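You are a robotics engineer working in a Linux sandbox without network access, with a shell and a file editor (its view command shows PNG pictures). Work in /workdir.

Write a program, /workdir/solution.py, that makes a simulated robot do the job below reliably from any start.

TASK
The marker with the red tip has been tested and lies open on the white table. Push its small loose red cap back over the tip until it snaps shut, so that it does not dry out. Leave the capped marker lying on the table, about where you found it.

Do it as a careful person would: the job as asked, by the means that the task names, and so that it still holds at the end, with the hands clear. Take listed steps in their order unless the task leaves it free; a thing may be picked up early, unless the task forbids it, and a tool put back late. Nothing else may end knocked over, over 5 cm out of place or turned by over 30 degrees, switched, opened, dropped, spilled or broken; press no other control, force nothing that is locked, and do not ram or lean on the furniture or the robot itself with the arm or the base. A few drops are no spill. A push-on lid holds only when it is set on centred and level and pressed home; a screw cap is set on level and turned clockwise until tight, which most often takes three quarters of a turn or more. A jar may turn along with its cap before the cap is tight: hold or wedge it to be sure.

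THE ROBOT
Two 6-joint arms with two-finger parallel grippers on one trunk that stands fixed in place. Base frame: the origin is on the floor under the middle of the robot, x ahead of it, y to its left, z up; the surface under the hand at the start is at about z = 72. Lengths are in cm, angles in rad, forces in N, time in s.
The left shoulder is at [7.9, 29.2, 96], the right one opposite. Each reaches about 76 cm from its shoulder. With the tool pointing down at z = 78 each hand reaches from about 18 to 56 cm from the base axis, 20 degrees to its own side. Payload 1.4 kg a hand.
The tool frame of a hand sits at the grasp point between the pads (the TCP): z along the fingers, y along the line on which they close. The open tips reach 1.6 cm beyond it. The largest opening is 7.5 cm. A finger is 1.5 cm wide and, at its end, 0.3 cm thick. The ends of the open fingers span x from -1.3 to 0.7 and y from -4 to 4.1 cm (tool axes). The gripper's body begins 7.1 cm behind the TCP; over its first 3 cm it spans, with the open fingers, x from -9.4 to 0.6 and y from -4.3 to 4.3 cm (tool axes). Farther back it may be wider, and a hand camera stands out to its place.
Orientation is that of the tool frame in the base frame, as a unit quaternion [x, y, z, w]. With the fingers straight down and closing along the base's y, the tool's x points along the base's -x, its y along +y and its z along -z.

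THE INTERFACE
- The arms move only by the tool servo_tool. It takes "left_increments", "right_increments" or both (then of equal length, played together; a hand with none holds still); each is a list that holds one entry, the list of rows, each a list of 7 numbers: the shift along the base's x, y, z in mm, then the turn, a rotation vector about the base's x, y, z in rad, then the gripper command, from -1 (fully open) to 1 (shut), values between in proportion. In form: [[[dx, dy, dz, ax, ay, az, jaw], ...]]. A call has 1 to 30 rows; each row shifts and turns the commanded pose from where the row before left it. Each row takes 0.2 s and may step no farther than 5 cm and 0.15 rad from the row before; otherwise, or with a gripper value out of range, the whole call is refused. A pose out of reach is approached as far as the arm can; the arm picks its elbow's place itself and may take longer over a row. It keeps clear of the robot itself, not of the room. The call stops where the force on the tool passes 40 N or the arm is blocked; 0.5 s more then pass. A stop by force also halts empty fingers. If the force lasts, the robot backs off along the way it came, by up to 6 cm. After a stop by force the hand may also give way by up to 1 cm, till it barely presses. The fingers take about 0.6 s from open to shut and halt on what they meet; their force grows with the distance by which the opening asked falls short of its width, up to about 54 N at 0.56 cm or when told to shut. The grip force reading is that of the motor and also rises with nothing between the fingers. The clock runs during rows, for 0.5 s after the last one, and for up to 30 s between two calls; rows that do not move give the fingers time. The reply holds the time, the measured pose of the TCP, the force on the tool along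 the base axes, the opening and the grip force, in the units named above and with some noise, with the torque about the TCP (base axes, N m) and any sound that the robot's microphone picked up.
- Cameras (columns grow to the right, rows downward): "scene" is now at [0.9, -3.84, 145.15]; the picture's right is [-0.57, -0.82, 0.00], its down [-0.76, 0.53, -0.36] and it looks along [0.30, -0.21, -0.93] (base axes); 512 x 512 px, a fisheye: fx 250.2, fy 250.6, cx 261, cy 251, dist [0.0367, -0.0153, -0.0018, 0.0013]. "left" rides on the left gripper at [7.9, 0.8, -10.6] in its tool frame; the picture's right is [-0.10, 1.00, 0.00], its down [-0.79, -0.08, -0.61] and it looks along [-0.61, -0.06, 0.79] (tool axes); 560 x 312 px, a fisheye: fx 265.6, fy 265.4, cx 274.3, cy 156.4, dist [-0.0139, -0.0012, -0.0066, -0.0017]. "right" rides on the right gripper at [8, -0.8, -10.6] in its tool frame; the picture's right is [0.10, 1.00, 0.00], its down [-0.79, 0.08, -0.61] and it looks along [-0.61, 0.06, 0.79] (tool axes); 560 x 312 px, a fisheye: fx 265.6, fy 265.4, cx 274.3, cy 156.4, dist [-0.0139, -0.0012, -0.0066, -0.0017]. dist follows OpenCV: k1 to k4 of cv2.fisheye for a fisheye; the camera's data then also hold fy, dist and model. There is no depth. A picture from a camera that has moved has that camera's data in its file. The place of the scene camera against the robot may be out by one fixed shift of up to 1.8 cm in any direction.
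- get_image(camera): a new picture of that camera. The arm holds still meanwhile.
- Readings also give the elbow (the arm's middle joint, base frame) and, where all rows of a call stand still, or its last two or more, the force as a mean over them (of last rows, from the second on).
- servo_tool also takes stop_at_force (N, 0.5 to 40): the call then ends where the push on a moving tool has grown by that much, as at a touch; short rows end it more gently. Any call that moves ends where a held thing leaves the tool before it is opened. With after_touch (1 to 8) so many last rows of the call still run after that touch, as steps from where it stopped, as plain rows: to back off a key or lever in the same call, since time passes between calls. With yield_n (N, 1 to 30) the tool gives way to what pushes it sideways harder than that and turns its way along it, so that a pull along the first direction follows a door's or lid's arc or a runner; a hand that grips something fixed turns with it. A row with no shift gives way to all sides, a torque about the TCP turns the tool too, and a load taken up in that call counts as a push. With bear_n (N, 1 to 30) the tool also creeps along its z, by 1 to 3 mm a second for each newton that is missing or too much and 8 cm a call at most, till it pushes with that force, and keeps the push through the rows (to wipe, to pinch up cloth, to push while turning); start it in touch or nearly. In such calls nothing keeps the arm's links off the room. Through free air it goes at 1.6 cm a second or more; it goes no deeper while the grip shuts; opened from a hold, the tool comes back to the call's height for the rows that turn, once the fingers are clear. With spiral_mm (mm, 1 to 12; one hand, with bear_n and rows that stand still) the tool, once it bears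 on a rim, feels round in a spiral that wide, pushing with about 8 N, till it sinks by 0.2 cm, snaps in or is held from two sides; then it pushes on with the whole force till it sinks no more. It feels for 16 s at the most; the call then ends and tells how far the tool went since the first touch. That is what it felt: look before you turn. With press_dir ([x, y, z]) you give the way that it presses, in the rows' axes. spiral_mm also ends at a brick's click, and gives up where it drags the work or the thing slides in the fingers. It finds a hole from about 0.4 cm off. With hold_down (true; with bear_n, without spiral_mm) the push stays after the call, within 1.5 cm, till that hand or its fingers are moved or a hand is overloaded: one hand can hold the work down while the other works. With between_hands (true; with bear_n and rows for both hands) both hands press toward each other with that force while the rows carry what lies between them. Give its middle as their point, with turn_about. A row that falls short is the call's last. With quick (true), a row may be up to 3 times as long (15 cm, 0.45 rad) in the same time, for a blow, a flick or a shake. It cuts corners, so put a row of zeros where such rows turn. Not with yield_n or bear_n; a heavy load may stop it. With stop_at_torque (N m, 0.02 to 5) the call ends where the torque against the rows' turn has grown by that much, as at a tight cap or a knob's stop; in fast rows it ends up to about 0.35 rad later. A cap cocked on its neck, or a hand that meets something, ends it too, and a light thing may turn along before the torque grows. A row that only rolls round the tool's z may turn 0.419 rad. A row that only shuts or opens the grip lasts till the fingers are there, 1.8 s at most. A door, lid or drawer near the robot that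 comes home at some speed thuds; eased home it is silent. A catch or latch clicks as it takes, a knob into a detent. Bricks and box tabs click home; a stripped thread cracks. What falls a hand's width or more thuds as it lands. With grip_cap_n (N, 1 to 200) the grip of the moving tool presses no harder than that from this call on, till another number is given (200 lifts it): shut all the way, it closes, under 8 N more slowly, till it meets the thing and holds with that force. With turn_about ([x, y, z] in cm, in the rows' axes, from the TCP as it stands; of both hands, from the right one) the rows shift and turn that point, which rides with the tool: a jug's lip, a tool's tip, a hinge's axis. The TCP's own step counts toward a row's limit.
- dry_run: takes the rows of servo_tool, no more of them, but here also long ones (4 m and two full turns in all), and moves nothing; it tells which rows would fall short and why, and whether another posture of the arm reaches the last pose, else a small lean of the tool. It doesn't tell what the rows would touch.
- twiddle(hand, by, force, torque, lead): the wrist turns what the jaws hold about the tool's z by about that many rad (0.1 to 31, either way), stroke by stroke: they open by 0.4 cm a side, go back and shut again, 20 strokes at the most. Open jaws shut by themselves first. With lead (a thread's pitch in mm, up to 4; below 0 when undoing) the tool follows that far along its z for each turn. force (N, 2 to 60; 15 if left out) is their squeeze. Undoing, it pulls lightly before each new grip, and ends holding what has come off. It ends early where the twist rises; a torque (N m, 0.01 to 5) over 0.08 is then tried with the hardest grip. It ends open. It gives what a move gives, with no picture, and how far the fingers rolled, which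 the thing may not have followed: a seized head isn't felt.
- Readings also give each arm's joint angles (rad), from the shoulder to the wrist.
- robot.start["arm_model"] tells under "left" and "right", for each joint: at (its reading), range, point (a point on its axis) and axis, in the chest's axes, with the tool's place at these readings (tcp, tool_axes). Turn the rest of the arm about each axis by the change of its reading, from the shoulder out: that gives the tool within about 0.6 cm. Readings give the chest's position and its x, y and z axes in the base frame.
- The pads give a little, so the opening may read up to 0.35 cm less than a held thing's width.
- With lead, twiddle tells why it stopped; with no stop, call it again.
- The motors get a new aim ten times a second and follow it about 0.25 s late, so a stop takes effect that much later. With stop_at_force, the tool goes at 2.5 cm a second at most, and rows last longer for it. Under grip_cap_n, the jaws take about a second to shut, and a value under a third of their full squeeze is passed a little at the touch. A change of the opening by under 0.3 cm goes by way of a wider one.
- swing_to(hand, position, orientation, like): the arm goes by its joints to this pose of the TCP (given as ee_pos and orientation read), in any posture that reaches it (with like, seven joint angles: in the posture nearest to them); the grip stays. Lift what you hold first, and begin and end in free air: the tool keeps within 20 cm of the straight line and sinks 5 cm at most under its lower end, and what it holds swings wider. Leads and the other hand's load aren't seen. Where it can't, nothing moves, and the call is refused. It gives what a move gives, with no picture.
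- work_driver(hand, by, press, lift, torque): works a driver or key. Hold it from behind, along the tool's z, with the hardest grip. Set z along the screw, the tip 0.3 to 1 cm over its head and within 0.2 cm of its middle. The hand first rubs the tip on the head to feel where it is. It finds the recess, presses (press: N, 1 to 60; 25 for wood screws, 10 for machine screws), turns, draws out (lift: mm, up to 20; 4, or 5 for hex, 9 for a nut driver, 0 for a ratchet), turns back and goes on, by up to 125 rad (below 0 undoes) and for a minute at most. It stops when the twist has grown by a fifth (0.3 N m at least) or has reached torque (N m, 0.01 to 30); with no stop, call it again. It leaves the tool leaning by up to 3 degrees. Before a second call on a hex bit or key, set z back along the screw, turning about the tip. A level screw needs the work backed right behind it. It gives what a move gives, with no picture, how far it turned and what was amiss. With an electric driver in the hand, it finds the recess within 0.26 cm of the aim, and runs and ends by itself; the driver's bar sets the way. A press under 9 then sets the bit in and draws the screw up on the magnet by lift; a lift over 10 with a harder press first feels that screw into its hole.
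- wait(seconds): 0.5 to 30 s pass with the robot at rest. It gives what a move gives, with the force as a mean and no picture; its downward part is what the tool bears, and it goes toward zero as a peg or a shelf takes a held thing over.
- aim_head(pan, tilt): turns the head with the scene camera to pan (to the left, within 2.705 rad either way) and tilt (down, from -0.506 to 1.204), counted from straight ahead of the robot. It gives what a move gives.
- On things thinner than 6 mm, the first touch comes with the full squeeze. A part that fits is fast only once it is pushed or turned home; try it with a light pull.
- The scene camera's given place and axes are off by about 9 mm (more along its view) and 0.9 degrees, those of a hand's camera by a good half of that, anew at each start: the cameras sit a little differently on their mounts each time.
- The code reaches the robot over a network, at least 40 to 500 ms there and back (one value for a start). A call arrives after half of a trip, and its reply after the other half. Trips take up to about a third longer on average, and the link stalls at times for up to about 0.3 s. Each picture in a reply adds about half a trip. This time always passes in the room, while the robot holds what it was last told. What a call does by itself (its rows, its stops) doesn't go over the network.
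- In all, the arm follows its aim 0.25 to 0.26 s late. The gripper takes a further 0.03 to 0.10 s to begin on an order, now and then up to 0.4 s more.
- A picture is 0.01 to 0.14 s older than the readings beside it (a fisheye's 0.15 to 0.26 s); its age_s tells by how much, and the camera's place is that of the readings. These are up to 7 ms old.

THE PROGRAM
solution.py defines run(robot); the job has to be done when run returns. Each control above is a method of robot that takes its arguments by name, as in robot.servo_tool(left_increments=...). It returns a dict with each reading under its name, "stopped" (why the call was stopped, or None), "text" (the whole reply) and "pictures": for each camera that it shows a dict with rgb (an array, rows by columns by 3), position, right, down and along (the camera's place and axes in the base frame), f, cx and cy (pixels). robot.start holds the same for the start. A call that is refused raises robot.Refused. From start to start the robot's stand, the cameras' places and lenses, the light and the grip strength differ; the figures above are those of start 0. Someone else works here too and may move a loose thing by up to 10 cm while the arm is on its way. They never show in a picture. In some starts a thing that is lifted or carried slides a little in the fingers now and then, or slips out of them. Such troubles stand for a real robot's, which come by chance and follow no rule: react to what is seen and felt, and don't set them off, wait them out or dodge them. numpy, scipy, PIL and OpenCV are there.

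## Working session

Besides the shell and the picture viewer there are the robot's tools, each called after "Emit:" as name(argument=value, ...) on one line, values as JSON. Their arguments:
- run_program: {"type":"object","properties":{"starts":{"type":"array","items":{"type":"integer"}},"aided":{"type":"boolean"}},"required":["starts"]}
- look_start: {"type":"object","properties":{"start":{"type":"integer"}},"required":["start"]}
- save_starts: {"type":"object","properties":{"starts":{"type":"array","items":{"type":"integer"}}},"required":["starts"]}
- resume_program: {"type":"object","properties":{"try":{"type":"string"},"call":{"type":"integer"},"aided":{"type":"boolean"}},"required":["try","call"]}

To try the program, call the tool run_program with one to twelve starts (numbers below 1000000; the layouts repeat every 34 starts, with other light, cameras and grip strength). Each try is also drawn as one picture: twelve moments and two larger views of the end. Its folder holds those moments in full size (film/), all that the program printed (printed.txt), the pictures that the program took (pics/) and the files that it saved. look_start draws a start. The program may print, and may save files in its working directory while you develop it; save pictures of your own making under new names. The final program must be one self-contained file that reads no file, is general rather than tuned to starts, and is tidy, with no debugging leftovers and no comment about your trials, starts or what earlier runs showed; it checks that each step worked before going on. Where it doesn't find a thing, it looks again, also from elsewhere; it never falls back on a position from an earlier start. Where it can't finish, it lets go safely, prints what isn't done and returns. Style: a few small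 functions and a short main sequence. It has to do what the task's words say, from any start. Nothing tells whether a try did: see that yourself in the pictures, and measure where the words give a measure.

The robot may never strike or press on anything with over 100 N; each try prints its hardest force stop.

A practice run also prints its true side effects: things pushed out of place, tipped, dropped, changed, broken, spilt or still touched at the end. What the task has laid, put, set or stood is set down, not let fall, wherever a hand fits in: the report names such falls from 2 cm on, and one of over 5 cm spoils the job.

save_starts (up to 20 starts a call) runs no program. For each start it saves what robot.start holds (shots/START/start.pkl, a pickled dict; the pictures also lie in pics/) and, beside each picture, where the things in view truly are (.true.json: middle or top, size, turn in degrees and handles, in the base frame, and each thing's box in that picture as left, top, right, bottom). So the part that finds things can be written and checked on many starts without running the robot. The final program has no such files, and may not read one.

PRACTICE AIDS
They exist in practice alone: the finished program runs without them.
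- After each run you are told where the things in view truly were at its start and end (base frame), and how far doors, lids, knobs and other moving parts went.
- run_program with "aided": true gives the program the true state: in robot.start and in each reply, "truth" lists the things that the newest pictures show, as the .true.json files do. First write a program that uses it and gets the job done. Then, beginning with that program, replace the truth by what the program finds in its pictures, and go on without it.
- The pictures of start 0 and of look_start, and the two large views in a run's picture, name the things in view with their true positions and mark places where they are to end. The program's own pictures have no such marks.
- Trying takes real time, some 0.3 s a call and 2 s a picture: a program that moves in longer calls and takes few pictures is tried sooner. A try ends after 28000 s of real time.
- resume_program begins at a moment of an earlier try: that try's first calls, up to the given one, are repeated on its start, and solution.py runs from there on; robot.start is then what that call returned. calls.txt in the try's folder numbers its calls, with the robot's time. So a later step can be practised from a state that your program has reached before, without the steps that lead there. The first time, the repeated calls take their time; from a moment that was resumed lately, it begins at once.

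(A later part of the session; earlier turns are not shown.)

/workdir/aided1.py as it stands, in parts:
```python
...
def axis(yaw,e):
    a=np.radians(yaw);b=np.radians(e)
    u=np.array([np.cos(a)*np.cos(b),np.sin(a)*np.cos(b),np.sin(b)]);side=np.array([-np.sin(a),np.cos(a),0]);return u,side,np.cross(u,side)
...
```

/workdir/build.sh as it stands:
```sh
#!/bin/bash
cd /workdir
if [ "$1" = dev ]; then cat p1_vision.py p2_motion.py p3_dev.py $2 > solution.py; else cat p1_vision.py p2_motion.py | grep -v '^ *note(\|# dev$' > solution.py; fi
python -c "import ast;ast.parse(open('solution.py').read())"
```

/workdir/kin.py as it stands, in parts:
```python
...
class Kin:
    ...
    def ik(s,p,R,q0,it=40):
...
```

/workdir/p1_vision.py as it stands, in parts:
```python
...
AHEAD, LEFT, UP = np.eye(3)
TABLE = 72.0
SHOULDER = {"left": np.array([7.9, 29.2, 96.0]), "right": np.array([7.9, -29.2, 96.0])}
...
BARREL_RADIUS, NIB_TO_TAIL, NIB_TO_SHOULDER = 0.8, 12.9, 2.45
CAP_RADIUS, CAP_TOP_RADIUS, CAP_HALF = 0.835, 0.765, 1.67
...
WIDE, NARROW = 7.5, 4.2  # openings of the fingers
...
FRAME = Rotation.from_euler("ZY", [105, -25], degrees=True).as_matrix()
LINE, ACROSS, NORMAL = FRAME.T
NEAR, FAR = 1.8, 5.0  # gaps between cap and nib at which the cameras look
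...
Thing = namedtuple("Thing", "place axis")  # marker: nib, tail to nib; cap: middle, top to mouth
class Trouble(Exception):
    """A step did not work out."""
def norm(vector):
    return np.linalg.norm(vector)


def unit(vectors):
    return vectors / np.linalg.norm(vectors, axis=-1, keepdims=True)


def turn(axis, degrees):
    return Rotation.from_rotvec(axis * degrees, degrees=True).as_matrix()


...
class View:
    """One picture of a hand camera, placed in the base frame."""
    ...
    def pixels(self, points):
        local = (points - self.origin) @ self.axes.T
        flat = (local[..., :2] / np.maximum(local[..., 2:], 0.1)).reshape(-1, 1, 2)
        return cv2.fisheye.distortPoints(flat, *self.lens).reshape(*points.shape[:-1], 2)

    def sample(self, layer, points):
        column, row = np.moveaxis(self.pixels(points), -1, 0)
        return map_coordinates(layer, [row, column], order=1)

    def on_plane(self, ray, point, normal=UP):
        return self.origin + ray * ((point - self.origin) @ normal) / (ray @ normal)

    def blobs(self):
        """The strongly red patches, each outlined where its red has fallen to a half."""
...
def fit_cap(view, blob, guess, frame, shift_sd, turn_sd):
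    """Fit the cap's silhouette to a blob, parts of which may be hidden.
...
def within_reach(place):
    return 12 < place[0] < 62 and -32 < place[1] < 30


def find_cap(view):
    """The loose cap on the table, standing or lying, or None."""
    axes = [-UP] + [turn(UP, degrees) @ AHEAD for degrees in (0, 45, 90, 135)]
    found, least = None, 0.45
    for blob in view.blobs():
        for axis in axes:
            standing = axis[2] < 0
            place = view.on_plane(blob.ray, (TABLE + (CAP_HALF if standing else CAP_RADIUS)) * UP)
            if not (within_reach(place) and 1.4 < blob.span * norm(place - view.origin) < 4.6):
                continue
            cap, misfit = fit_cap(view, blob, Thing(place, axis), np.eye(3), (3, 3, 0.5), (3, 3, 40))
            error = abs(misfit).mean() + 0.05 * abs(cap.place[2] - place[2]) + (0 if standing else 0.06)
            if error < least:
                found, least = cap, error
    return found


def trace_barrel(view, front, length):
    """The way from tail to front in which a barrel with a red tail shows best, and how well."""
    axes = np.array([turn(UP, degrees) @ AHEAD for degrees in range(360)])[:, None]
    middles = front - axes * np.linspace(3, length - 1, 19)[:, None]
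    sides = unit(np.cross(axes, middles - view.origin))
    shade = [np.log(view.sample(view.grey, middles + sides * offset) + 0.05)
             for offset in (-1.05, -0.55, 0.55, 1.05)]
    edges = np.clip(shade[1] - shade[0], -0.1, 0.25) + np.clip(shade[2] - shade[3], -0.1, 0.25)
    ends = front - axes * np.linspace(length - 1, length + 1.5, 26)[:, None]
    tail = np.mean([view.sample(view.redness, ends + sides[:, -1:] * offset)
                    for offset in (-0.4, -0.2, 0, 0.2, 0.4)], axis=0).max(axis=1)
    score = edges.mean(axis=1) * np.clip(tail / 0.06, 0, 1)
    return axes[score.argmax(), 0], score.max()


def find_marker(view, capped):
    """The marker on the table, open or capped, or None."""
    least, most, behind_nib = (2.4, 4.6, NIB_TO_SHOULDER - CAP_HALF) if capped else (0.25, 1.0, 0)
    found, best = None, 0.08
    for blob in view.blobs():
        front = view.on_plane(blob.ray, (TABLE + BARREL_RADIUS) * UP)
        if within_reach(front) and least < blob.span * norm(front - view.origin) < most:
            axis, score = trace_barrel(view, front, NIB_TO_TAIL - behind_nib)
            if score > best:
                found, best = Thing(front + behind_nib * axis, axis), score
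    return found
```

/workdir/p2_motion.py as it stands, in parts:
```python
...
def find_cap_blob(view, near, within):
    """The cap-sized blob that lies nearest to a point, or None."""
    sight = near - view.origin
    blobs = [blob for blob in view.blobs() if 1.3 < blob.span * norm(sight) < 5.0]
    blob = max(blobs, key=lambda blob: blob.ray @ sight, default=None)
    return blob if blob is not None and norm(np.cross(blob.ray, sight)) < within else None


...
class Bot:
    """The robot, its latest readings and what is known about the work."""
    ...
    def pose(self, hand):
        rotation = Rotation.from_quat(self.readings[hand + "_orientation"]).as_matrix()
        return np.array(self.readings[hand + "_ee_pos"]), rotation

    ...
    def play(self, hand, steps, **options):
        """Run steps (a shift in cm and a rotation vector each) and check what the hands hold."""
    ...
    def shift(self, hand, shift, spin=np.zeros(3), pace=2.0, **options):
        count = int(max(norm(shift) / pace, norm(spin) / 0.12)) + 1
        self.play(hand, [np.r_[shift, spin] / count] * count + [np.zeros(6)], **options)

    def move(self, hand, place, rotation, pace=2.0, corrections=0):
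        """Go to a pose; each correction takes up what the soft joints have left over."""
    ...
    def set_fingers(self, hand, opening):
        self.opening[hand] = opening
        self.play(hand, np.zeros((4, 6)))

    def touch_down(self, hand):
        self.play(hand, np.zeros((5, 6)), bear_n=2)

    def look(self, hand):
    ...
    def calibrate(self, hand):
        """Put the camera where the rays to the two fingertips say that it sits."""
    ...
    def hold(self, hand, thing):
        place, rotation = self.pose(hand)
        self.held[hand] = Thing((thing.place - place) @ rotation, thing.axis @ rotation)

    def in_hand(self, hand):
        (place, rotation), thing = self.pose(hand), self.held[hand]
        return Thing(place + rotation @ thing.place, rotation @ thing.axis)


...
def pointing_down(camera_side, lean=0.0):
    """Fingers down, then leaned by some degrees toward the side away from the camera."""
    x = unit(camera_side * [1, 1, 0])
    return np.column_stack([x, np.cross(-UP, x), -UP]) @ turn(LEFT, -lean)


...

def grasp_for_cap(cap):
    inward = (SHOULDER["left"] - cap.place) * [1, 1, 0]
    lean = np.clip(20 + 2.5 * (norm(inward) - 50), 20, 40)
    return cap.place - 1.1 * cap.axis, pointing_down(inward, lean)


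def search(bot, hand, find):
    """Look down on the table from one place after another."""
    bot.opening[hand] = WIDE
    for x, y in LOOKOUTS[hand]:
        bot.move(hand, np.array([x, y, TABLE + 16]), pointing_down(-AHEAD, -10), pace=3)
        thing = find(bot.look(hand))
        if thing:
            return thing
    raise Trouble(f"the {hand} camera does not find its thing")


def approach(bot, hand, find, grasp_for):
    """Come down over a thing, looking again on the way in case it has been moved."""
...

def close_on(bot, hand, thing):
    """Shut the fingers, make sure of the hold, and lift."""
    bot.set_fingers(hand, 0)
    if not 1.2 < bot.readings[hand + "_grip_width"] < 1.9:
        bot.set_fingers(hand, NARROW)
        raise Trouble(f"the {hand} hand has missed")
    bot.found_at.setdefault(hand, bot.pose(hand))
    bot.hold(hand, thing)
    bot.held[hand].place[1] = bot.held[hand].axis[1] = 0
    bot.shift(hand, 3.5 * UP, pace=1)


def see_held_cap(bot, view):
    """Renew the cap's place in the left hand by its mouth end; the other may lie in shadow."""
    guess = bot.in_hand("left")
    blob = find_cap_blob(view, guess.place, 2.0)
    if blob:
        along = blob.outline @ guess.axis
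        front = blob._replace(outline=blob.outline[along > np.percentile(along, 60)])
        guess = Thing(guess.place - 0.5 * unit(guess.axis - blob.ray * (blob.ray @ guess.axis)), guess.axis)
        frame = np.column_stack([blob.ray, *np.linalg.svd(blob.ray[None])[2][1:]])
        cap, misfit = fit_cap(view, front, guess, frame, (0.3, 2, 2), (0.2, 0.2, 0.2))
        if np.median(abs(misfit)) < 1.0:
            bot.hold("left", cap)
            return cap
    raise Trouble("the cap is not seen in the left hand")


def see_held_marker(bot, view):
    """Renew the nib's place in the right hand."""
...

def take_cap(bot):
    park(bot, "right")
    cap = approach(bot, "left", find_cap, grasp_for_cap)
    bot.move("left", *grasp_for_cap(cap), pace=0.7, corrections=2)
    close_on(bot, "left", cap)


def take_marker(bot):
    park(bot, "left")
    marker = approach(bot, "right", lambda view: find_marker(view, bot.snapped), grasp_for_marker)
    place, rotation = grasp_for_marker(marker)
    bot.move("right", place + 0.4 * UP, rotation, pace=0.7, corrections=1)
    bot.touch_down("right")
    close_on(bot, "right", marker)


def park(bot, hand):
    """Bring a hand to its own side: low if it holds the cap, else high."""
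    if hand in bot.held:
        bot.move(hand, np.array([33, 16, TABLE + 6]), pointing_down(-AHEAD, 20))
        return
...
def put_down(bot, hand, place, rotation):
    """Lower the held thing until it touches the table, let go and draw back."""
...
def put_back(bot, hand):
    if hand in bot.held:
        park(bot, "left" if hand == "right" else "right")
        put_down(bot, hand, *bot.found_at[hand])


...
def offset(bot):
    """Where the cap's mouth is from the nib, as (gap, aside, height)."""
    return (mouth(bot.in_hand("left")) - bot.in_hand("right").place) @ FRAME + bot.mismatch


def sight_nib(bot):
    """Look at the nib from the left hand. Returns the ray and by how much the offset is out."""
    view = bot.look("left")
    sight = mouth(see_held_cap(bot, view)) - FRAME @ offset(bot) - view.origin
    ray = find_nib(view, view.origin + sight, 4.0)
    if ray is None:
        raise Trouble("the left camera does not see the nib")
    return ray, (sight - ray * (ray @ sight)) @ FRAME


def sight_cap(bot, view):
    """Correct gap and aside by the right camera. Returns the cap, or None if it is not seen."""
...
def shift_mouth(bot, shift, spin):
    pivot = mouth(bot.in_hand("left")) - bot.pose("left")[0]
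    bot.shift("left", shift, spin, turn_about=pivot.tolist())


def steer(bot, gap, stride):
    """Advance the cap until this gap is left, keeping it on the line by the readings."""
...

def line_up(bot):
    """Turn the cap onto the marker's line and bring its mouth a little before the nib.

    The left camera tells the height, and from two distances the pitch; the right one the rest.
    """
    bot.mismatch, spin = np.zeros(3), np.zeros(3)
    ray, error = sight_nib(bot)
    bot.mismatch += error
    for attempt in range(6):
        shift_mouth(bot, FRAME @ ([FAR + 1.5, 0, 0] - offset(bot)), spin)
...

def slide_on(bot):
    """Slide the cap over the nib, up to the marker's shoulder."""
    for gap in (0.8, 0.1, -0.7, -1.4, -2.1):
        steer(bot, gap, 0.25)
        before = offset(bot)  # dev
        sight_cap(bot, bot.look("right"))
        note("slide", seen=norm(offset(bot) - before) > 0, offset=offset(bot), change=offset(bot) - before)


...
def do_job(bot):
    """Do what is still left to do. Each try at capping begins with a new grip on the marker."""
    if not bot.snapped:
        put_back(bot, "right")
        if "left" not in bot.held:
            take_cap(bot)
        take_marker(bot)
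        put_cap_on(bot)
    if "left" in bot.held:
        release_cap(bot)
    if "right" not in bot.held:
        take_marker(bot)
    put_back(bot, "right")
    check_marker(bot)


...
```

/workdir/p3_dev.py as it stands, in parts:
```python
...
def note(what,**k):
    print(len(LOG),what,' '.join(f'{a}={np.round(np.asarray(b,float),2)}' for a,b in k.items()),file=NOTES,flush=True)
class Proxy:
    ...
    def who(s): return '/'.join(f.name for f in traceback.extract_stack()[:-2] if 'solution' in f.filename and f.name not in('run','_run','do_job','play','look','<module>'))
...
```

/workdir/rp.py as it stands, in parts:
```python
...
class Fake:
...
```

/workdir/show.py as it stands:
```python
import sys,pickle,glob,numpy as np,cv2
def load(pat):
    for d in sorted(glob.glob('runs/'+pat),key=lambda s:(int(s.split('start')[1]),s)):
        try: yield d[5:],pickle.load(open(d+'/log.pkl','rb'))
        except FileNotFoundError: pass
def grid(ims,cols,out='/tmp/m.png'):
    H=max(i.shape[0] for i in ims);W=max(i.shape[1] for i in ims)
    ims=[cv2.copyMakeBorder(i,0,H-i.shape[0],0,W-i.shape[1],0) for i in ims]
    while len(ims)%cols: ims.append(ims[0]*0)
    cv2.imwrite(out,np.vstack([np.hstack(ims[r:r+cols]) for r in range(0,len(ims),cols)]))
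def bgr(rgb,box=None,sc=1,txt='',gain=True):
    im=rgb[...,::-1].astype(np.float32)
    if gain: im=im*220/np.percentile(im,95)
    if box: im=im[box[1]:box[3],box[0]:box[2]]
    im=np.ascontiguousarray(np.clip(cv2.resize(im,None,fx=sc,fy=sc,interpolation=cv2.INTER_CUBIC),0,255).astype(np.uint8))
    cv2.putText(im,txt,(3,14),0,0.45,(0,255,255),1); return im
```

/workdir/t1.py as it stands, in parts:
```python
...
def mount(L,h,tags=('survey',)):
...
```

```bash
cd /workdir && cat > v4.py <<'E'
from show import *
import sys
ims=[]
for a in sys.argv[1:]:
    d,idx=a.split(':')
    for i in idx.split(','):
        f=glob.glob(f'runs/{d}/pics/{i}_*.png')[0]
        ims.append(bgr(cv2.imread(f)[...,::-1],(100,0,460,312),1,f"{d[4:]} {f.split('/')[-1]}"))
grid(ims,4)
E
python v4.py 015_start101:019,021,024,026,030,034 015_start1010:031,056
```

```text
(no output)
```

View /tmp/m.png

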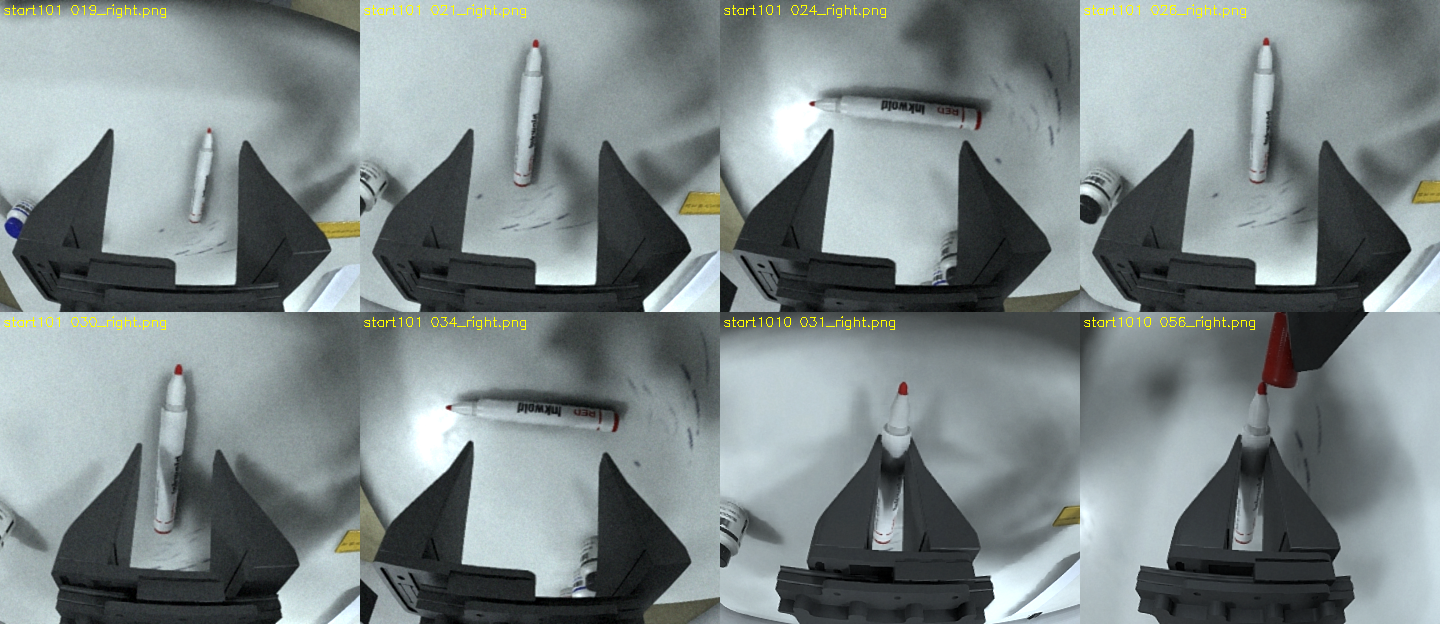

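```bash
cd /workdir && cat > ds.py <<'E'
"""dataset of views (calibrated) from logs and plain run folders"""
from rp import *
import json,os
def views(pats,cam,tagok):
    for pat in pats:
      for n,L in load(pat):
        b=Bot(Fake(L))
        for i,x in enumerate(L):
            if 'cam' not in x or x['cam']!=cam: continue
            if x['state'][cam+'_grip_width']>7.3 and len(b.open_pictures[cam])<6: b.open_pictures[cam].append(x['pictures'][cam]); b.calibrate(cam)
            if not tagok(x['tag']): continue
            b.readings=x['state']; (p,Q),(o,ax)=b.pose(cam),b.mount[cam]
            yield f'{n} {i+1}',x,View(x['pictures'][cam],p+Q@o,ax@Q.T)
def plain(pat,cam,maxn=999):
    for f in sorted(glob.glob(f'runs/{pat}/pics/*_{cam}.png')):
        if not 0<int(os.path.basename(f)[:3])<=maxn: continue
        j=json.load(open(f[:-3]+'json')); j['rgb']=cv2.imread(f)[...,::-1]
        yield f[5:],j,View(j,np.array(j['position']),np.array([j['right'],j['down'],j['along']]))
E
cat > t7.py <<'E'
from ds import *
rows=[]
import itertools
A=((n,v) for n,x,v in views(['009*','010*','012*','013*','014*'],'right',lambda t:t in('survey','mhover','mnear') or 'approach' in t))
B=((n,v) for n,x,v in itertools.chain(plain('015_start101','right',60),plain('015_start[2-9]*','right',25)))
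for n,v in itertools.chain(A,B):
    out=[]
    for b in v.blobs():
        p=v.on_plane(b.ray,72.8*UP); d=norm(p-v.origin)
        if 20<p[0]<52 and -19<p[1]<-6 and .2<b.span*d<1.1:
            ax,sc=trace_barrel(v,p,NIB_TO_TAIL); px=v.pixels(v.origin+b.outline*10).astype(np.float32)
            w=min(cv2.minAreaRect(px)[1]); area=cv2.contourArea(px)/(b.span*v.focal)**2
            out.append((ax[0]<0,b.span*d,area,float(v.sample(v.redness,(v.origin+b.ray*10)[None])[0]),sc,d))
    rows+=out
    if len(out)>1 and max(out,key=lambda o:o[4])[0]==False: print(n,np.round(out,2).tolist())
R=np.array(rows,float)
for k in(1,0):
    r=R[R[:,0]==k]; print(k,len(r)); print(np.percentile(r[:,1:],[0,5,50,95,100],axis=0).round(2))
E
python t7.py
```

```text
1 156
[[ 0.26  0.34  0.31  0.14 12.85]
 [ 0.46  0.43  0.37  0.18 13.68]
 [ 0.58  0.54  0.58  0.39 18.96]
 [ 0.67  0.89  0.62  0.46 29.16]
 [ 0.78  3.13  0.65  0.48 29.83]]
0 48
[[3.300e-01 2.400e-01 1.900e-01 1.000e-02 2.010e+01]
 [4.500e-01 2.500e-01 2.000e-01 1.600e-01 2.174e+01]
 [8.000e-01 3.300e-01 2.300e-01 3.400e-01 2.507e+01]
 [1.050e+00 5.500e-01 2.700e-01 4.300e-01 3.236e+01]
 [1.100e+00 1.090e+00 3.100e-01 4.400e-01 3.321e+01]]
```

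```bash
cd /workdir && cat > k6.py <<'E'
from rp import *
from kin import Kin
np.set_printoptions(linewidth=200,suppress=True,precision=2)
s=pickle.load(open('shots/0/start.pkl','rb'))
K=Kin(s,'left')
def marg(p,R):
    q,e=K.ik(p,R,[.4,.8,1.7,.6,1.5,0]); return -1 if e>.05 else round(min((q-K.rng[:,0]).min(),(K.rng[:,1]-q).min()),2)
S=SHOULDER['left']
for lean in(-32,0,45):
  print('lean',lean,'cols: heading off radial -120..120 step 20')
  for r in(28,31,34,37,40,44):
    d=turn(UP,-45)@AHEAD; p=np.r_[(S+r*d)[:2],74]
    row=[]
    for h in range(-120,121,20):
        R=pointing_down(turn(UP,h)@-d,lean); row.append(min(marg(p-c*R[:,2],R) for c in(0,7)))
    print(r,p.round(),np.array(row))
E
python k6.py
```

```text
lean -32 cols: heading off radial -120..120 step 20
28 [28.  9. 74.] [ 0.35  0.75  0.59  0.36  0.17  0.04 -1.    0.02  0.15  0.33  0.55  0.8   0.41]
31 [30.  7. 74.] [ 0.3   0.71  0.53  0.27  0.04 -1.   -1.   -1.    0.01  0.24  0.49  0.76  0.36]
34 [32.  5. 74.] [ 0.26  0.67  0.46  0.16 -1.   -1.   -1.   -1.   -1.    0.12  0.42  0.72  0.31]
37 [34.  3. 74.] [ 0.23  0.64  0.37 -1.   -1.   -1.   -1.   -1.   -1.   -1.    0.34  0.69  0.28]
40 [36.  1. 74.] [ 0.2   0.62  0.27 -1.   -1.   -1.   -1.   -1.   -1.   -1.    0.22  0.64  0.24]
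44 [39. -2. 74.] [ 0.17  0.58  0.   -1.   -1.   -1.   -1.   -1.   -1.   -1.   -1.    0.53  0.21]
lean 0 cols: heading off radial -120..120 step 20
28 [28.  9. 74.] [0.08 0.44 0.78 0.86 0.84 0.83 0.82 0.83 0.84 0.85 0.83 0.49 0.13]
31 [30.  7. 74.] [0.06 0.43 0.77 0.8  0.78 0.77 0.76 0.77 0.78 0.8  0.81 0.47 0.11]
34 [32.  5. 74.] [0.06 0.42 0.76 0.74 0.72 0.7  0.7  0.7  0.72 0.74 0.77 0.46 0.1 ]
37 [34.  3. 74.] [0.05 0.41 0.71 0.67 0.64 0.62 0.62 0.62 0.64 0.67 0.7  0.45 0.09]
40 [36.  1. 74.] [0.04 0.4  0.63 0.59 0.55 0.53 0.52 0.53 0.55 0.58 0.63 0.44 0.08]
44 [39. -2. 74.] [0.04 0.39 0.5  0.44 0.39 0.35 0.34 0.35 0.39 0.44 0.5  0.43 0.07]
lean 45 cols: heading off radial -120..120 step 20
28 [28.  9. 74.] [-1.   -1.    0.08  0.53  0.36  0.14  0.04  0.12  0.33  0.58  0.14 -1.   -1.  ]
31 [30.  7. 74.] [-1.   -1.    0.13  0.6   0.46  0.24  0.16  0.23  0.43  0.66  0.19 -1.   -1.  ]
34 [32.  5. 74.] [-1.   -1.    0.18  0.65  0.57  0.36  0.28  0.34  0.54  0.72  0.23 -1.   -1.  ]
37 [34.  3. 74.] [-1.   -1.    0.22  0.7   0.68  0.48  0.4   0.46  0.65  0.76  0.27 -1.   -1.  ]
40 [36.  1. 74.] [-1.   -1.    0.25  0.74  0.8   0.6   0.52  0.58  0.78  0.77  0.3  -1.   -1.  ]
44 [39. -2. 74.] [-1.   -1.    0.29  0.77  0.92  0.77  0.7   0.76  0.94  0.78  0.34 -1.   -1.  ]
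```

```bash
cd /workdir && cat > t8.py <<'E'
from ds import *
rows=[]
for n,x,v in views(['012*','013*','014*'],'left',lambda t:'approach' in t):
    c0=np.array(x['T']['c']['centre']); b=find_cap_blob(v,c0,3)
    if b is None: continue
    p=v.on_plane(b.ray,73.67*UP); e=[]
    for ax in(-UP,UP):
        cap,mis=fit_cap(v,b,Thing(p,ax),np.eye(3),(3,3,.5),(3,3,40)); e+=[abs(mis).mean(),cap.place[2]-73.67,np.degrees(np.arccos(abs(cap.axis[2])))]
    rows.append([norm(p-v.origin),*e])
R=np.array(rows); np.set_printoptions(suppress=True,linewidth=150)
for lo,hi in((0,16.5),(16.5,22),(22,50)):
    r=R[(R[:,0]>lo)&(R[:,0]<hi)]; r=np.c_[r,r[:,4]-r[:,1]]; print(len(r)); print(np.percentile(r,[0,10,50,90,100],axis=0).round(2))
E
python t8.py
cat > k7.py <<'E'
exec(open('k6.py').read().split("for lean")[0])
for lean,hs in((0,(0,45,90)),(-32,(80,100,120,-80,-100,-120)),(45,(0,50,-50))):
  for r in(44,46,48,50,52,54):
    d=turn(UP,-45)@AHEAD; p=np.r_[(S+r*d)[:2],73.7]
    print(lean,r,[[marg(p-c*R[:,2],R) for c in(0,3,7)] for h in hs for R in [pointing_down(turn(UP,h)@-d,lean)]].__repr__().replace('np.float64',''))
E
python k7.py
```

```text
13
[[15.25  0.18 -0.68  0.98  0.37 -0.79  0.13  0.17]
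 [15.62  0.18 -0.64  1.08  0.37 -0.75  1.82  0.18]
 [16.14  0.21 -0.11  2.07  0.4  -0.25  3.39  0.19]
 [16.45  0.23  0.23  2.97  0.44  0.09  4.7   0.21]
 [16.49  0.28  0.53  5.26  0.45  0.37  5.18  0.22]]
39
[[16.55  0.15 -0.61  0.42  0.27 -0.78  0.37  0.1 ]
 [16.79  0.16 -0.36  0.78  0.29 -0.53  0.78  0.12]
 [19.57  0.18  0.05  1.39  0.34 -0.1   1.72  0.16]
 [20.64  0.21  0.47  3.55  0.39  0.28  3.04  0.2 ]
 [21.87  0.23  0.74  5.89  0.44  0.51  4.07  0.24]]
26
[[25.87  0.12 -0.28  0.48  0.15 -0.47  0.11 -0.03]
 [27.28  0.13 -0.17  0.83  0.19 -0.43  1.03 -0.01]
 [28.85  0.16  0.17  1.85  0.22 -0.14  1.9   0.07]
 [30.83  0.21  0.54  3.41  0.26  0.13  3.82  0.13]
 [32.08  0.25  0.65  4.28  0.32  0.41  4.5   0.16]]
0 44 [[(0.54), (0.46), (0.35)], [(0.59), (0.52), (0.41)], [(0.6), (0.6), (0.53)]]
0 46 [[(0.4), (0.32), (0.18)], [(0.48), (0.41), (0.29)], [(0.6), (0.57), (0.45)]]
0 48 [[-1, -1, -1], [(0.3), (0.21), -1], [(0.54), (0.47), (0.35)]]
0 50 [[-1, -1, -1], [-1, -1, -1], [(0.41), (0.33), (0.2)]]
0 52 [[-1, -1, -1], [-1, -1, -1], [-1, -1, -1]]
0 54 [[-1, -1, -1], [-1, -1, -1], [-1, -1, -1]]
-32 44 [[(0.28), (0.15), -1], [(0.63), (0.67), (0.54)], [(0.21), (0.25), (0.31)], [(0.33), (0.22), (0.01)], [(0.59), (0.63), (0.58)], [(0.17), (0.21), (0.27)]]
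-32 46 [[-1, -1, -1], [(0.61), (0.6), (0.47)], [(0.19), (0.24), (0.29)], [(0.15), -1, -1], [(0.58), (0.62), (0.52)], [(0.16), (0.2), (0.25)]]
-32 48 [[-1, -1, -1], [(0.6), (0.51), (0.38)], [(0.18), (0.22), (0.27)], [-1, -1, -1], [(0.56), (0.56), (0.43)], [(0.14), (0.18), (0.24)]]
-32 50 [[-1, -1, -1], [(0.48), (0.39), (0.25)], [(0.17), (0.21), (0.26)], [-1, -1, -1], [(0.53), (0.45), (0.32)], [(0.13), (0.17), (0.22)]]
-32 52 [[-1, -1, -1], [-1, -1, -1], [(0.16), (0.19), (0.24)], [-1, -1, -1], [(0.35), (0.25), -1], [(0.12), (0.16), (0.21)]]
-32 54 [[-1, -1, -1], [-1, -1, -1], [(0.15), (0.18), (0.23)], [-1, -1, -1], [-1, -1, -1], [(0.11), (0.15), (0.19)]]
45 44 [[(0.92), (0.82), (0.69)], [(0.89), (0.87), (0.84)], [(0.87), (0.85), (0.83)]]
45 46 [[(1.02), (0.91), (0.78)], [(0.89), (0.87), (0.85)], [(0.88), (0.86), (0.83)]]
45 48 [[(1.12), (1.01), (0.88)], [(0.9), (0.88), (0.85)], [(0.88), (0.86), (0.84)]]
45 50 [[(1.2), (1.11), (0.97)], [(0.9), (0.88), (0.86)], [(0.88), (0.87), (0.84)]]
45 52 [[(1.15), (1.21), (1.07)], [(0.9), (0.88), (0.86)], [(0.89), (0.87), (0.85)]]
45 54 [[(1.1), (1.21), (1.17)], [(0.9), (0.89), (0.86)], [(0.89), (0.87), (0.85)]]
```

```bash
cd /workdir && python - <<'E'
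s=open('p1_vision.py').read()
a=s.index('def find_cap(view):'); b=s.index('def trace_barrel')
s=s[:a]+'''def find_cap(view):
    """The loose cap on the table, or None. It tapers, which tells its mouth from its top."""
    postures = [(-UP, CAP_HALF, 0), (UP, CAP_HALF, 0.05)]  # axis, height of the middle, handicap
    postures += [(turn(UP, degrees) @ AHEAD, CAP_RADIUS, 0.06) for degrees in range(0, 360, 45)]
    found, least = None, 0.5
    for blob in view.blobs():
        for axis, height, handicap in postures:
            place = view.on_plane(blob.ray, (TABLE + height) * UP)
            if within_reach(place) and 1.4 < blob.span * norm(place - view.origin) < 4.6:
                cap, misfit = fit_cap(view, blob, Thing(place, axis), np.eye(3), (3, 3, 0.5), (3, 3, 40))
                error = abs(misfit).mean() + 0.05 * abs(cap.place[2] - place[2]) + handicap
                if error < least:
                    found, least = cap, error
    return found


'''+s[b:]
s=s.replace('''    found, best = None, 0.08
''','''    found, best = None, 0.035
''')
s=s.replace('''NIB_TO_TAIL - behind_nib)
''','''NIB_TO_TAIL - behind_nib)
            score *= view.sample(view.redness, front[None])[0]  # a sliver of the tail is paler
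''')
open('p1_vision.py','w').write(s)

s=open('p2_motion.py').read()
a=s.index('def grasp_for_cap(cap):'); b=s.index('def search(')
s=s[:a]+'''def plan_for_cap(cap):
    """The left hand's rotation for taking the cap, and for letting go of it again (or None).

    A cap that does not stand on its mouth is put right step by step: laid on its side,
    turned broadside to the arm, stood up.
    """
    inward = (SHOULDER["left"] - cap.place) * [1, 1, 0]
    stretch = max(norm(inward) - 45, 0)
    if cap.axis[2] < -0.7:
        return pointing_down(inward, np.clip(7.5 + 2.5 * stretch, 20, 40)), None
    if cap.axis[2] > 0.7:
        return pointing_down(turn(UP, 45) @ inward, 45), pointing_down(turn(UP, 80) @ inward, -32)
    heading = np.degrees(np.arctan2(np.cross(inward, cap.axis)[2], inward @ cap.axis))
    broadside = np.copysign(102, heading)
    if abs(heading - broadside) < 16 and stretch < 3:
        return pointing_down(cap.axis, -32), pointing_down(turn(UP, 0.45 * broadside) @ inward, 45)
    lean = turn(unit(np.cross(UP, inward)), min(2.5 * stretch, 20))
    rotation = lean @ pointing_down(cap.axis * np.sign(cap.axis @ inward))
    return rotation, turn(UP, broadside - heading) @ rotation


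def grasp_for_cap(cap):
    rotation = plan_for_cap(cap)[0]
    if abs(cap.axis[2]) > 0.7:
        return cap.place + 1.1 * UP, rotation
    return cap.place - 1.2 * rotation[:, 2] + 0.3 * UP, rotation


'''+s[b:]
a=s.index('def close_on('); b=s.index('def see_held_cap(')
s=s[:a]+'''def close_on(bot, hand, thing):
    """Shut the fingers, make sure of the hold, and lift. Returns the pose of the grasp."""
    bot.set_fingers(hand, 0)
    if not 1.2 < bot.readings[hand + "_grip_width"] < 1.9:
        bot.set_fingers(hand, NARROW)
        raise Trouble(f"the {hand} hand has missed")
    grasp = bot.pose(hand)
    bot.hold(hand, thing)
    bot.held[hand].place[1] = bot.held[hand].axis[1] = 0  # the fingers have centred it
    bot.found_at[hand] = bot.found_at.get(hand, grasp) if hand == "right" else grasp
    bot.shift(hand, 3.5 * UP, pace=1)


'''.replace(" Returns the pose of the grasp.","")+s[b:]
a=s.index('def take_cap('); b=s.index('def take_marker(')
s=s[:a]+'''def take_cap(bot):
    """Take the cap by its top, standing it on its mouth first if need be."""
    park(bot, "right")
    for _ in range(6):
        cap = approach(bot, "left", find_cap, grasp_for_cap)
        note("cap", place=cap.place, axis=cap.axis)
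        bot.move("left", *grasp_for_cap(cap), pace=0.7, corrections=2)
        if abs(cap.axis[2]) < 0.7:
            bot.touch_down("left")
        close_on(bot, "left", cap)
        release = plan_for_cap(cap)[1]
        if release is None:
            return
        outward = (cap.place - SHOULDER["left"]) * [1, 1, 0]
        x, y, _ = SHOULDER["left"] + unit(outward) * np.clip(norm(outward), 33, 43)
        put_down(bot, "left", np.array([x, y, TABLE + 2.8]), release)
    raise Trouble("the cap does not stand up")


'''+s[b:]
s=s.replace('''        self.play(hand, np.zeros((5, 6)), bear_n=2)''','''        self.play(hand, np.zeros((8, 6)), bear_n=2, press_dir=[0, 0, -1])''')
s=s.replace('''        put_back(bot, "right")
        if "left" not in bot.held:
            take_cap(bot)
''','''        put_back(bot, "right")
        put_back(bot, "left")
        take_cap(bot)
''').replace("Each try at capping begins with a new grip on the marker.","Each try at capping begins with empty hands.")
a=s.index('def line_up(bot):'); b=s.index('def slide_on(')
s=s[:a]+'''def meet(bot):
    """Feel the way toward the nib until both cameras have had their say on the offset."""
    bot.mismatch = np.zeros(3)
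    bot.mismatch += sight_nib(bot)
    for gap in (3.8, 2.8, 1.8, 0.8):
        steer(bot, gap, 0.5)
        if sight_cap(bot, bot.look("right")):
            return
    raise Trouble("the right camera does not see the cap")


def line_up(bot):
    """Turn the cap onto the marker's line and bring its mouth a little before the nib.

    The left camera tells the height, and from two distances the pitch; the right one the rest.
    """
    spin = np.zeros(3)
    for attempt in range(6):
        shift_mouth(bot, FRAME @ ([FAR + 1.5, 0, 0] - offset(bot)), spin)
        steer(bot, FAR, 0.5)
        bot.mismatch[2] += sight_nib(bot)[2]
        far = offset(bot)[0]
        steer(bot, NEAR + 0.7, 0.5)
        drift = sight_nib(bot)[2] / (far - offset(bot)[0])
        bot.mismatch[2] += drift * far
        steer(bot, NEAR, 0.25)
        view = bot.look("right")
        see_held_marker(bot, view)
        cap = sight_cap(bot, view)
        if cap is None:
            raise Trouble("the right camera does not see the cap")
        pitch, yaw = drift - bot.in_hand("left").axis @ NORMAL, -cap.axis @ ACROSS
        note("line", offset=offset(bot), mis=bot.mismatch, yaw=np.degrees(yaw), pitch=np.degrees(pitch), drift=np.degrees(drift))
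        if norm(offset(bot) - [NEAR, 0, 0]) < 0.5 and max(abs(yaw), abs(pitch)) < 0.025 + 0.005 * attempt:
            return
        spin = pitch * ACROSS - yaw * NORMAL
    raise Trouble("cap and marker do not come into line")


'''+s[b:]
s=s.replace('''"""Look at the nib from the left hand. Returns the ray and by how much the offset is out."""''','''"""Look at the nib from the left hand and tell by how much the offset is out."""''')
s=s.replace("    return ray, (sight - ray","    return (sight - ray")
s=s.replace("        line_up(bot)\n","        meet(bot)\n        line_up(bot)\n")
open('p2_motion.py','w').write(s)
E
cat > mkinj.py <<'E'
"""practice only: let go on purpose at a chosen call.  args: start:hand:tag:nth"""
import sys,pickle
D={}
for a in sys.argv[1:]:
    n,h,tag,k=a.split(':'); s=pickle.load(open(f'shots/{n}/start.pkl','rb')); D[tuple(round(v) for v in s['left_ee_pos']+s['right_ee_pos'])]=(h,tag,int(k))
open('p4_inj.py','w').write(f'INJ={D!r}\n'+'''
_servo=Proxy.servo_tool
def servo_tool(s,**k):
    if not hasattr(s,'inj'):
        p=np.r_[s.start['left_ee_pos'],s.start['right_ee_pos']]; key=min(INJ,key=lambda q:norm(p-q)); s.inj=list(INJ[key]) if norm(p-key)<1.5 else [0,'none',0]
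    h,tag,n=s.inj
    if tag in s.who() and h+'_increments' in k:
        s.inj[2]-=1
        if n==1:
            rows=k[h+'_increments'][0]; m=len(rows)//2
            k[h+'_increments']=[[r[:6]+[0.2 if m<=i<m+3 else r[6]] for i,r in enumerate(rows+[[0]*6+[1]]*5)][:30]]
            note('LET GO '+h)
    return _servo(s,**k)
Proxy.servo_tool=servo_tool
''')
E
python mkinj.py 0:left:present:1 1:left:take_marker/park:1 2:left:line_up/steer:6 3:left:close_on/shift:1 ; ./build.sh dev p4_inj.py
```

```text
(no output)
```

Emit:
run_program(starts=[0,1,2,3], aided=true)

```text
start 0: the program ran to its end; ended at 294 s after 204 calls; force stops 0; side effects: none; picture: runs/016_start0/film.png
truly, at the start (base frame, cm): marker middle [31.4, -10.0, 72.8], turned -90.0 degrees; refill pot cap middle [40.5, -27.5, 77.2], turned -2.0 degrees; ruler middle [38.8, 24.0, 72.1], turned -88.0 degrees; marker cap middle [38.0, 4.0, 73.7], turned -90.0 degrees; ink refill pot middle [40.5, -27.5, 74.8], turned -2.0 degrees; refill pot cap middle [41.0, -35.5, 77.2], turned -16.0 degrees; ink refill pot middle [41.0, -35.5, 74.8], turned -16.0 degrees; refill pot cap middle [40.0, -43.5, 77.2], turned -32.0 degrees; ink refill pot middle [40.0, -43.5, 74.8], turned -32.0 degrees; paper strip middle [63.1, 22.6, 72.4], its own corners [[48.2, 27.2, 72.0], [48.3, 17.9, 73.8], [78.0, 18.2, 73.3], [77.9, 27.6, 72.0]], 100% lying open; marker cap middle [37.8, 51.8, 73.2], turned 178.0 degrees; marker cap middle [44.1, 51.8, 73.2], turned 2.0 degrees
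truly, at the end (base frame, cm): marker middle [31.2, -10.0, 72.8], turned -89.0 degrees; marker cap middle [25.6, -10.2, 72.9], turned 91.0 degrees; ruler middle [38.8, 24.0, 72.1], turned -88.0 degrees; refill pot cap middle [40.5, -27.5, 77.2], turned -2.0 degrees; ink refill pot middle [40.5, -27.5, 74.8], turned -2.0 degrees; refill pot cap middle [41.0, -35.5, 77.2], turned -16.0 degrees; ink refill pot middle [41.0, -35.5, 74.8], turned -16.0 degrees; refill pot cap middle [40.0, -43.5, 77.2], turned -32.0 degrees; ink refill pot middle [40.0, -43.5, 74.8], turned -32.0 degrees; paper strip middle [63.1, 22.6, 72.4], its own corners [[48.2, 27.2, 72.0], [48.3, 17.9, 73.8], [78.0, 18.2, 73.3], [77.9, 27.6, 72.0]], 100% lying open; marker cap middle [37.8, 51.8, 73.2], turned 178.0 degrees; marker cap middle [44.1, 51.8, 73.2], turned 2.0 degrees; marker middle [40.8, 56.7, 73.1], turned -2.0 degrees
Setback: the left hand has lost its hold.
The marker is capped and lies where it was found.

start 1: the program ran to its end; ended at 181 s after 141 calls; force stops 0; side effects: none; picture: runs/016_start1/film.png
truly, at the start (base frame, cm): marker middle [36.4, -10.0, 72.8], turned -90.0 degrees; refill pot cap middle [45.5, -27.5, 77.2], turned -2.0 degrees; ink refill pot middle [45.5, -27.5, 74.8], turned -2.0 degrees; refill pot cap middle [46.0, -35.5, 77.2], turned -16.0 degrees; ink refill pot middle [46.0, -35.5, 74.8], turned -16.0 degrees; marker cap middle [43.0, 4.0, 73.7], turned -90.0 degrees; refill pot cap middle [45.0, -43.5, 77.2], turned -32.0 degrees; ink refill pot middle [45.0, -43.5, 74.8], turned -32.0 degrees; ruler middle [43.8, 24.0, 72.1], turned -88.0 degrees
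truly, at the end (base frame, cm): marker middle [36.2, -10.0, 72.8], turned -89.0 degrees; marker cap middle [30.7, -10.1, 72.9], turned -88.0 degrees; refill pot cap middle [45.5, -27.5, 77.2], turned -2.0 degrees; ink refill pot middle [45.5, -27.5, 74.8], turned -2.0 degrees; ruler middle [43.8, 24.0, 72.1], turned -88.0 degrees; refill pot cap middle [46.0, -35.5, 77.2], turned -16.0 degrees; ink refill pot middle [46.0, -35.5, 74.8], turned -16.0 degrees; refill pot cap middle [45.0, -43.5, 77.2], turned -32.0 degrees; ink refill pot middle [45.0, -43.5, 74.8], turned -32.0 degrees; paper strip middle [68.1, 22.6, 72.4], its own corners [[53.2, 27.2, 72.0], [53.3, 17.9, 73.8], [83.0, 18.2, 73.3], [82.9, 27.6, 72.0]], 100% lying open; marker cap middle [42.8, 51.8, 73.2], turned 178.0 degrees; marker cap middle [49.1, 51.8, 73.2], turned 2.0 degrees; marker middle [45.8, 56.7, 73.1], turned -2.0 degrees
Setback: the left hand has lost its hold.
The marker is capped and lies where it was found.

start 2: the program crashed; ended at 499 s after 338 calls; force stops 0; side effects: none; picture: runs/016_start2/film.png
truly, at the start (base frame, cm): marker middle [36.4, -15.0, 72.8], turned -90.0 degrees; refill pot cap middle [45.5, -32.5, 77.2], turned -2.0 degrees; ink refill pot middle [45.5, -32.5, 74.8], turned -2.0 degrees; refill pot cap middle [46.0, -40.5, 77.2], turned -16.0 degrees; marker cap middle [43.0, -1.0, 73.7], turned -90.0 degrees; ink refill pot middle [46.0, -40.5, 74.8], turned -16.0 degrees; refill pot cap middle [45.0, -48.5, 77.2], turned -32.0 degrees; ruler middle [43.8, 19.0, 72.1], turned -88.0 degrees; ink refill pot middle [45.0, -48.5, 74.8], turned -32.0 degrees
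truly, at the end (base frame, cm): marker middle [36.3, -16.0, 72.8], turned -91.0 degrees; marker cap middle [31.1, 4.9, 72.8], turned 119.0 degrees; refill pot cap middle [45.5, -32.5, 77.2], turned -2.0 degrees; ink refill pot middle [45.5, -32.5, 74.8], turned -2.0 degrees; refill pot cap middle [46.0, -40.5, 77.2], turned -16.0 degrees; ruler middle [43.8, 19.0, 72.1], turned -88.0 degrees; ink refill pot middle [46.0, -40.5, 74.8], turned -16.0 degrees; refill pot cap middle [45.0, -48.5, 77.2], turned -32.0 degrees; ink refill pot middle [45.0, -48.5, 74.8], turned -32.0 degrees; paper strip middle [68.1, 17.6, 72.4], its own corners [[53.2, 22.2, 72.0], [53.3, 12.9, 73.8], [83.0, 13.2, 73.3], [82.9, 22.6, 72.0]], 100% lying open
Setback: the left hand has lost its hold.
Setback: the cap does not stand up.
Setback: the left hand does not get over its thing.
solution.py:147: RuntimeWarning: invalid value encountered in sqrt
  sin = np.sqrt(1.000001 - cos ** 2)
Traceback (most recent call last):
  File "solution.py", line 704, in run
    try: _run(Proxy(robot))
         ~~~~^^^^^^^^^^^^^^
  File "solution.py", line 675, in run
    do_job(bot)
    ~~~~~~^^^^^
  File "solution.py", line 649, in do_job
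    take_cap(bot)
    ~~~~~~~~^^^^^
  File "solution.py", line 433, in take_cap
    cap = approach(bot, "left", find_cap, grasp_for_cap)
  File "solution.py", line 375, in approach
    thing, clearance = search(bot, hand, find), HIGH
                       ~~~~~~^^^^^^^^^^^^^^^^^
  File "solution.py", line 367, in search
    thing = find(bot.look(hand))
  File "solution.py", line 176, in find_cap
    cap, misfit = fit_cap(view, blob, Thing(place, axis), np.eye(3), (3, 3, 0.5), (3, 3, 40))
                  ~~~~~~~^^^^^^^^^^^^^^^^^^^^^^^^^^^^^^^^^^^^^^^^^^^^^^^^^^^^^^^^^^^^^^^^^^^^
  File "solution.py", line 159, in fit_cap
    best = least_squares(residuals, np.zeros(6), max_nfev=40).x
           ~~~~~~~~~~~~~^^^^^^^^^^^^^^^^^^^^^^^^^^^^^^^^^^^^^
ValueError: Residuals are not finite in the initial point.

start 3: the program ran to its end; ended at 129 s after 107 calls; force stops 0; side effects: none; picture: runs/016_start3/film.png
truly, at the start (base frame, cm): marker middle [41.4, -10.0, 72.8], turned -90.0 degrees; refill pot cap middle [50.5, -27.5, 77.2], turned -2.0 degrees; ink refill pot middle [50.5, -27.5, 74.8], turned -2.0 degrees; refill pot cap middle [51.0, -35.5, 77.2], turned -16.0 degrees; ink refill pot middle [51.0, -35.5, 74.8], turned -16.0 degrees; refill pot cap middle [50.0, -43.5, 77.2], turned -32.0 degrees; marker cap middle [48.0, 4.0, 73.7], turned -90.0 degrees; ink refill pot middle [50.0, -43.5, 74.8], turned -32.0 degrees; ruler middle [48.8, 24.0, 72.1], turned -88.0 degrees
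truly, at the end (base frame, cm): marker middle [41.5, -9.7, 72.8], turned -91.0 degrees; marker cap middle [36.0, -9.6, 72.9], turned 89.0 degrees; refill pot cap middle [50.5, -27.5, 77.2], turned -2.0 degrees; ink refill pot middle [50.5, -27.5, 74.8], turned -2.0 degrees; ruler middle [48.8, 24.0, 72.1], turned -88.0 degrees; refill pot cap middle [51.0, -35.5, 77.2], turned -16.0 degrees; ink refill pot middle [51.0, -35.5, 74.8], turned -16.0 degrees; refill pot cap middle [50.0, -43.5, 77.2], turned -32.0 degrees; ink refill pot middle [50.0, -43.5, 74.8], turned -32.0 degrees; marker cap middle [47.8, 51.8, 73.2], turned 178.0 degrees; paper strip middle [73.1, 22.6, 72.4], its own corners [[58.2, 27.2, 72.0], [58.3, 17.9, 73.8], [88.0, 18.2, 73.3], [87.9, 27.6, 72.0]], 100% lying open; marker cap middle [54.1, 51.8, 73.2], turned 2.0 degrees
The marker is capped and lies where it was found.
```

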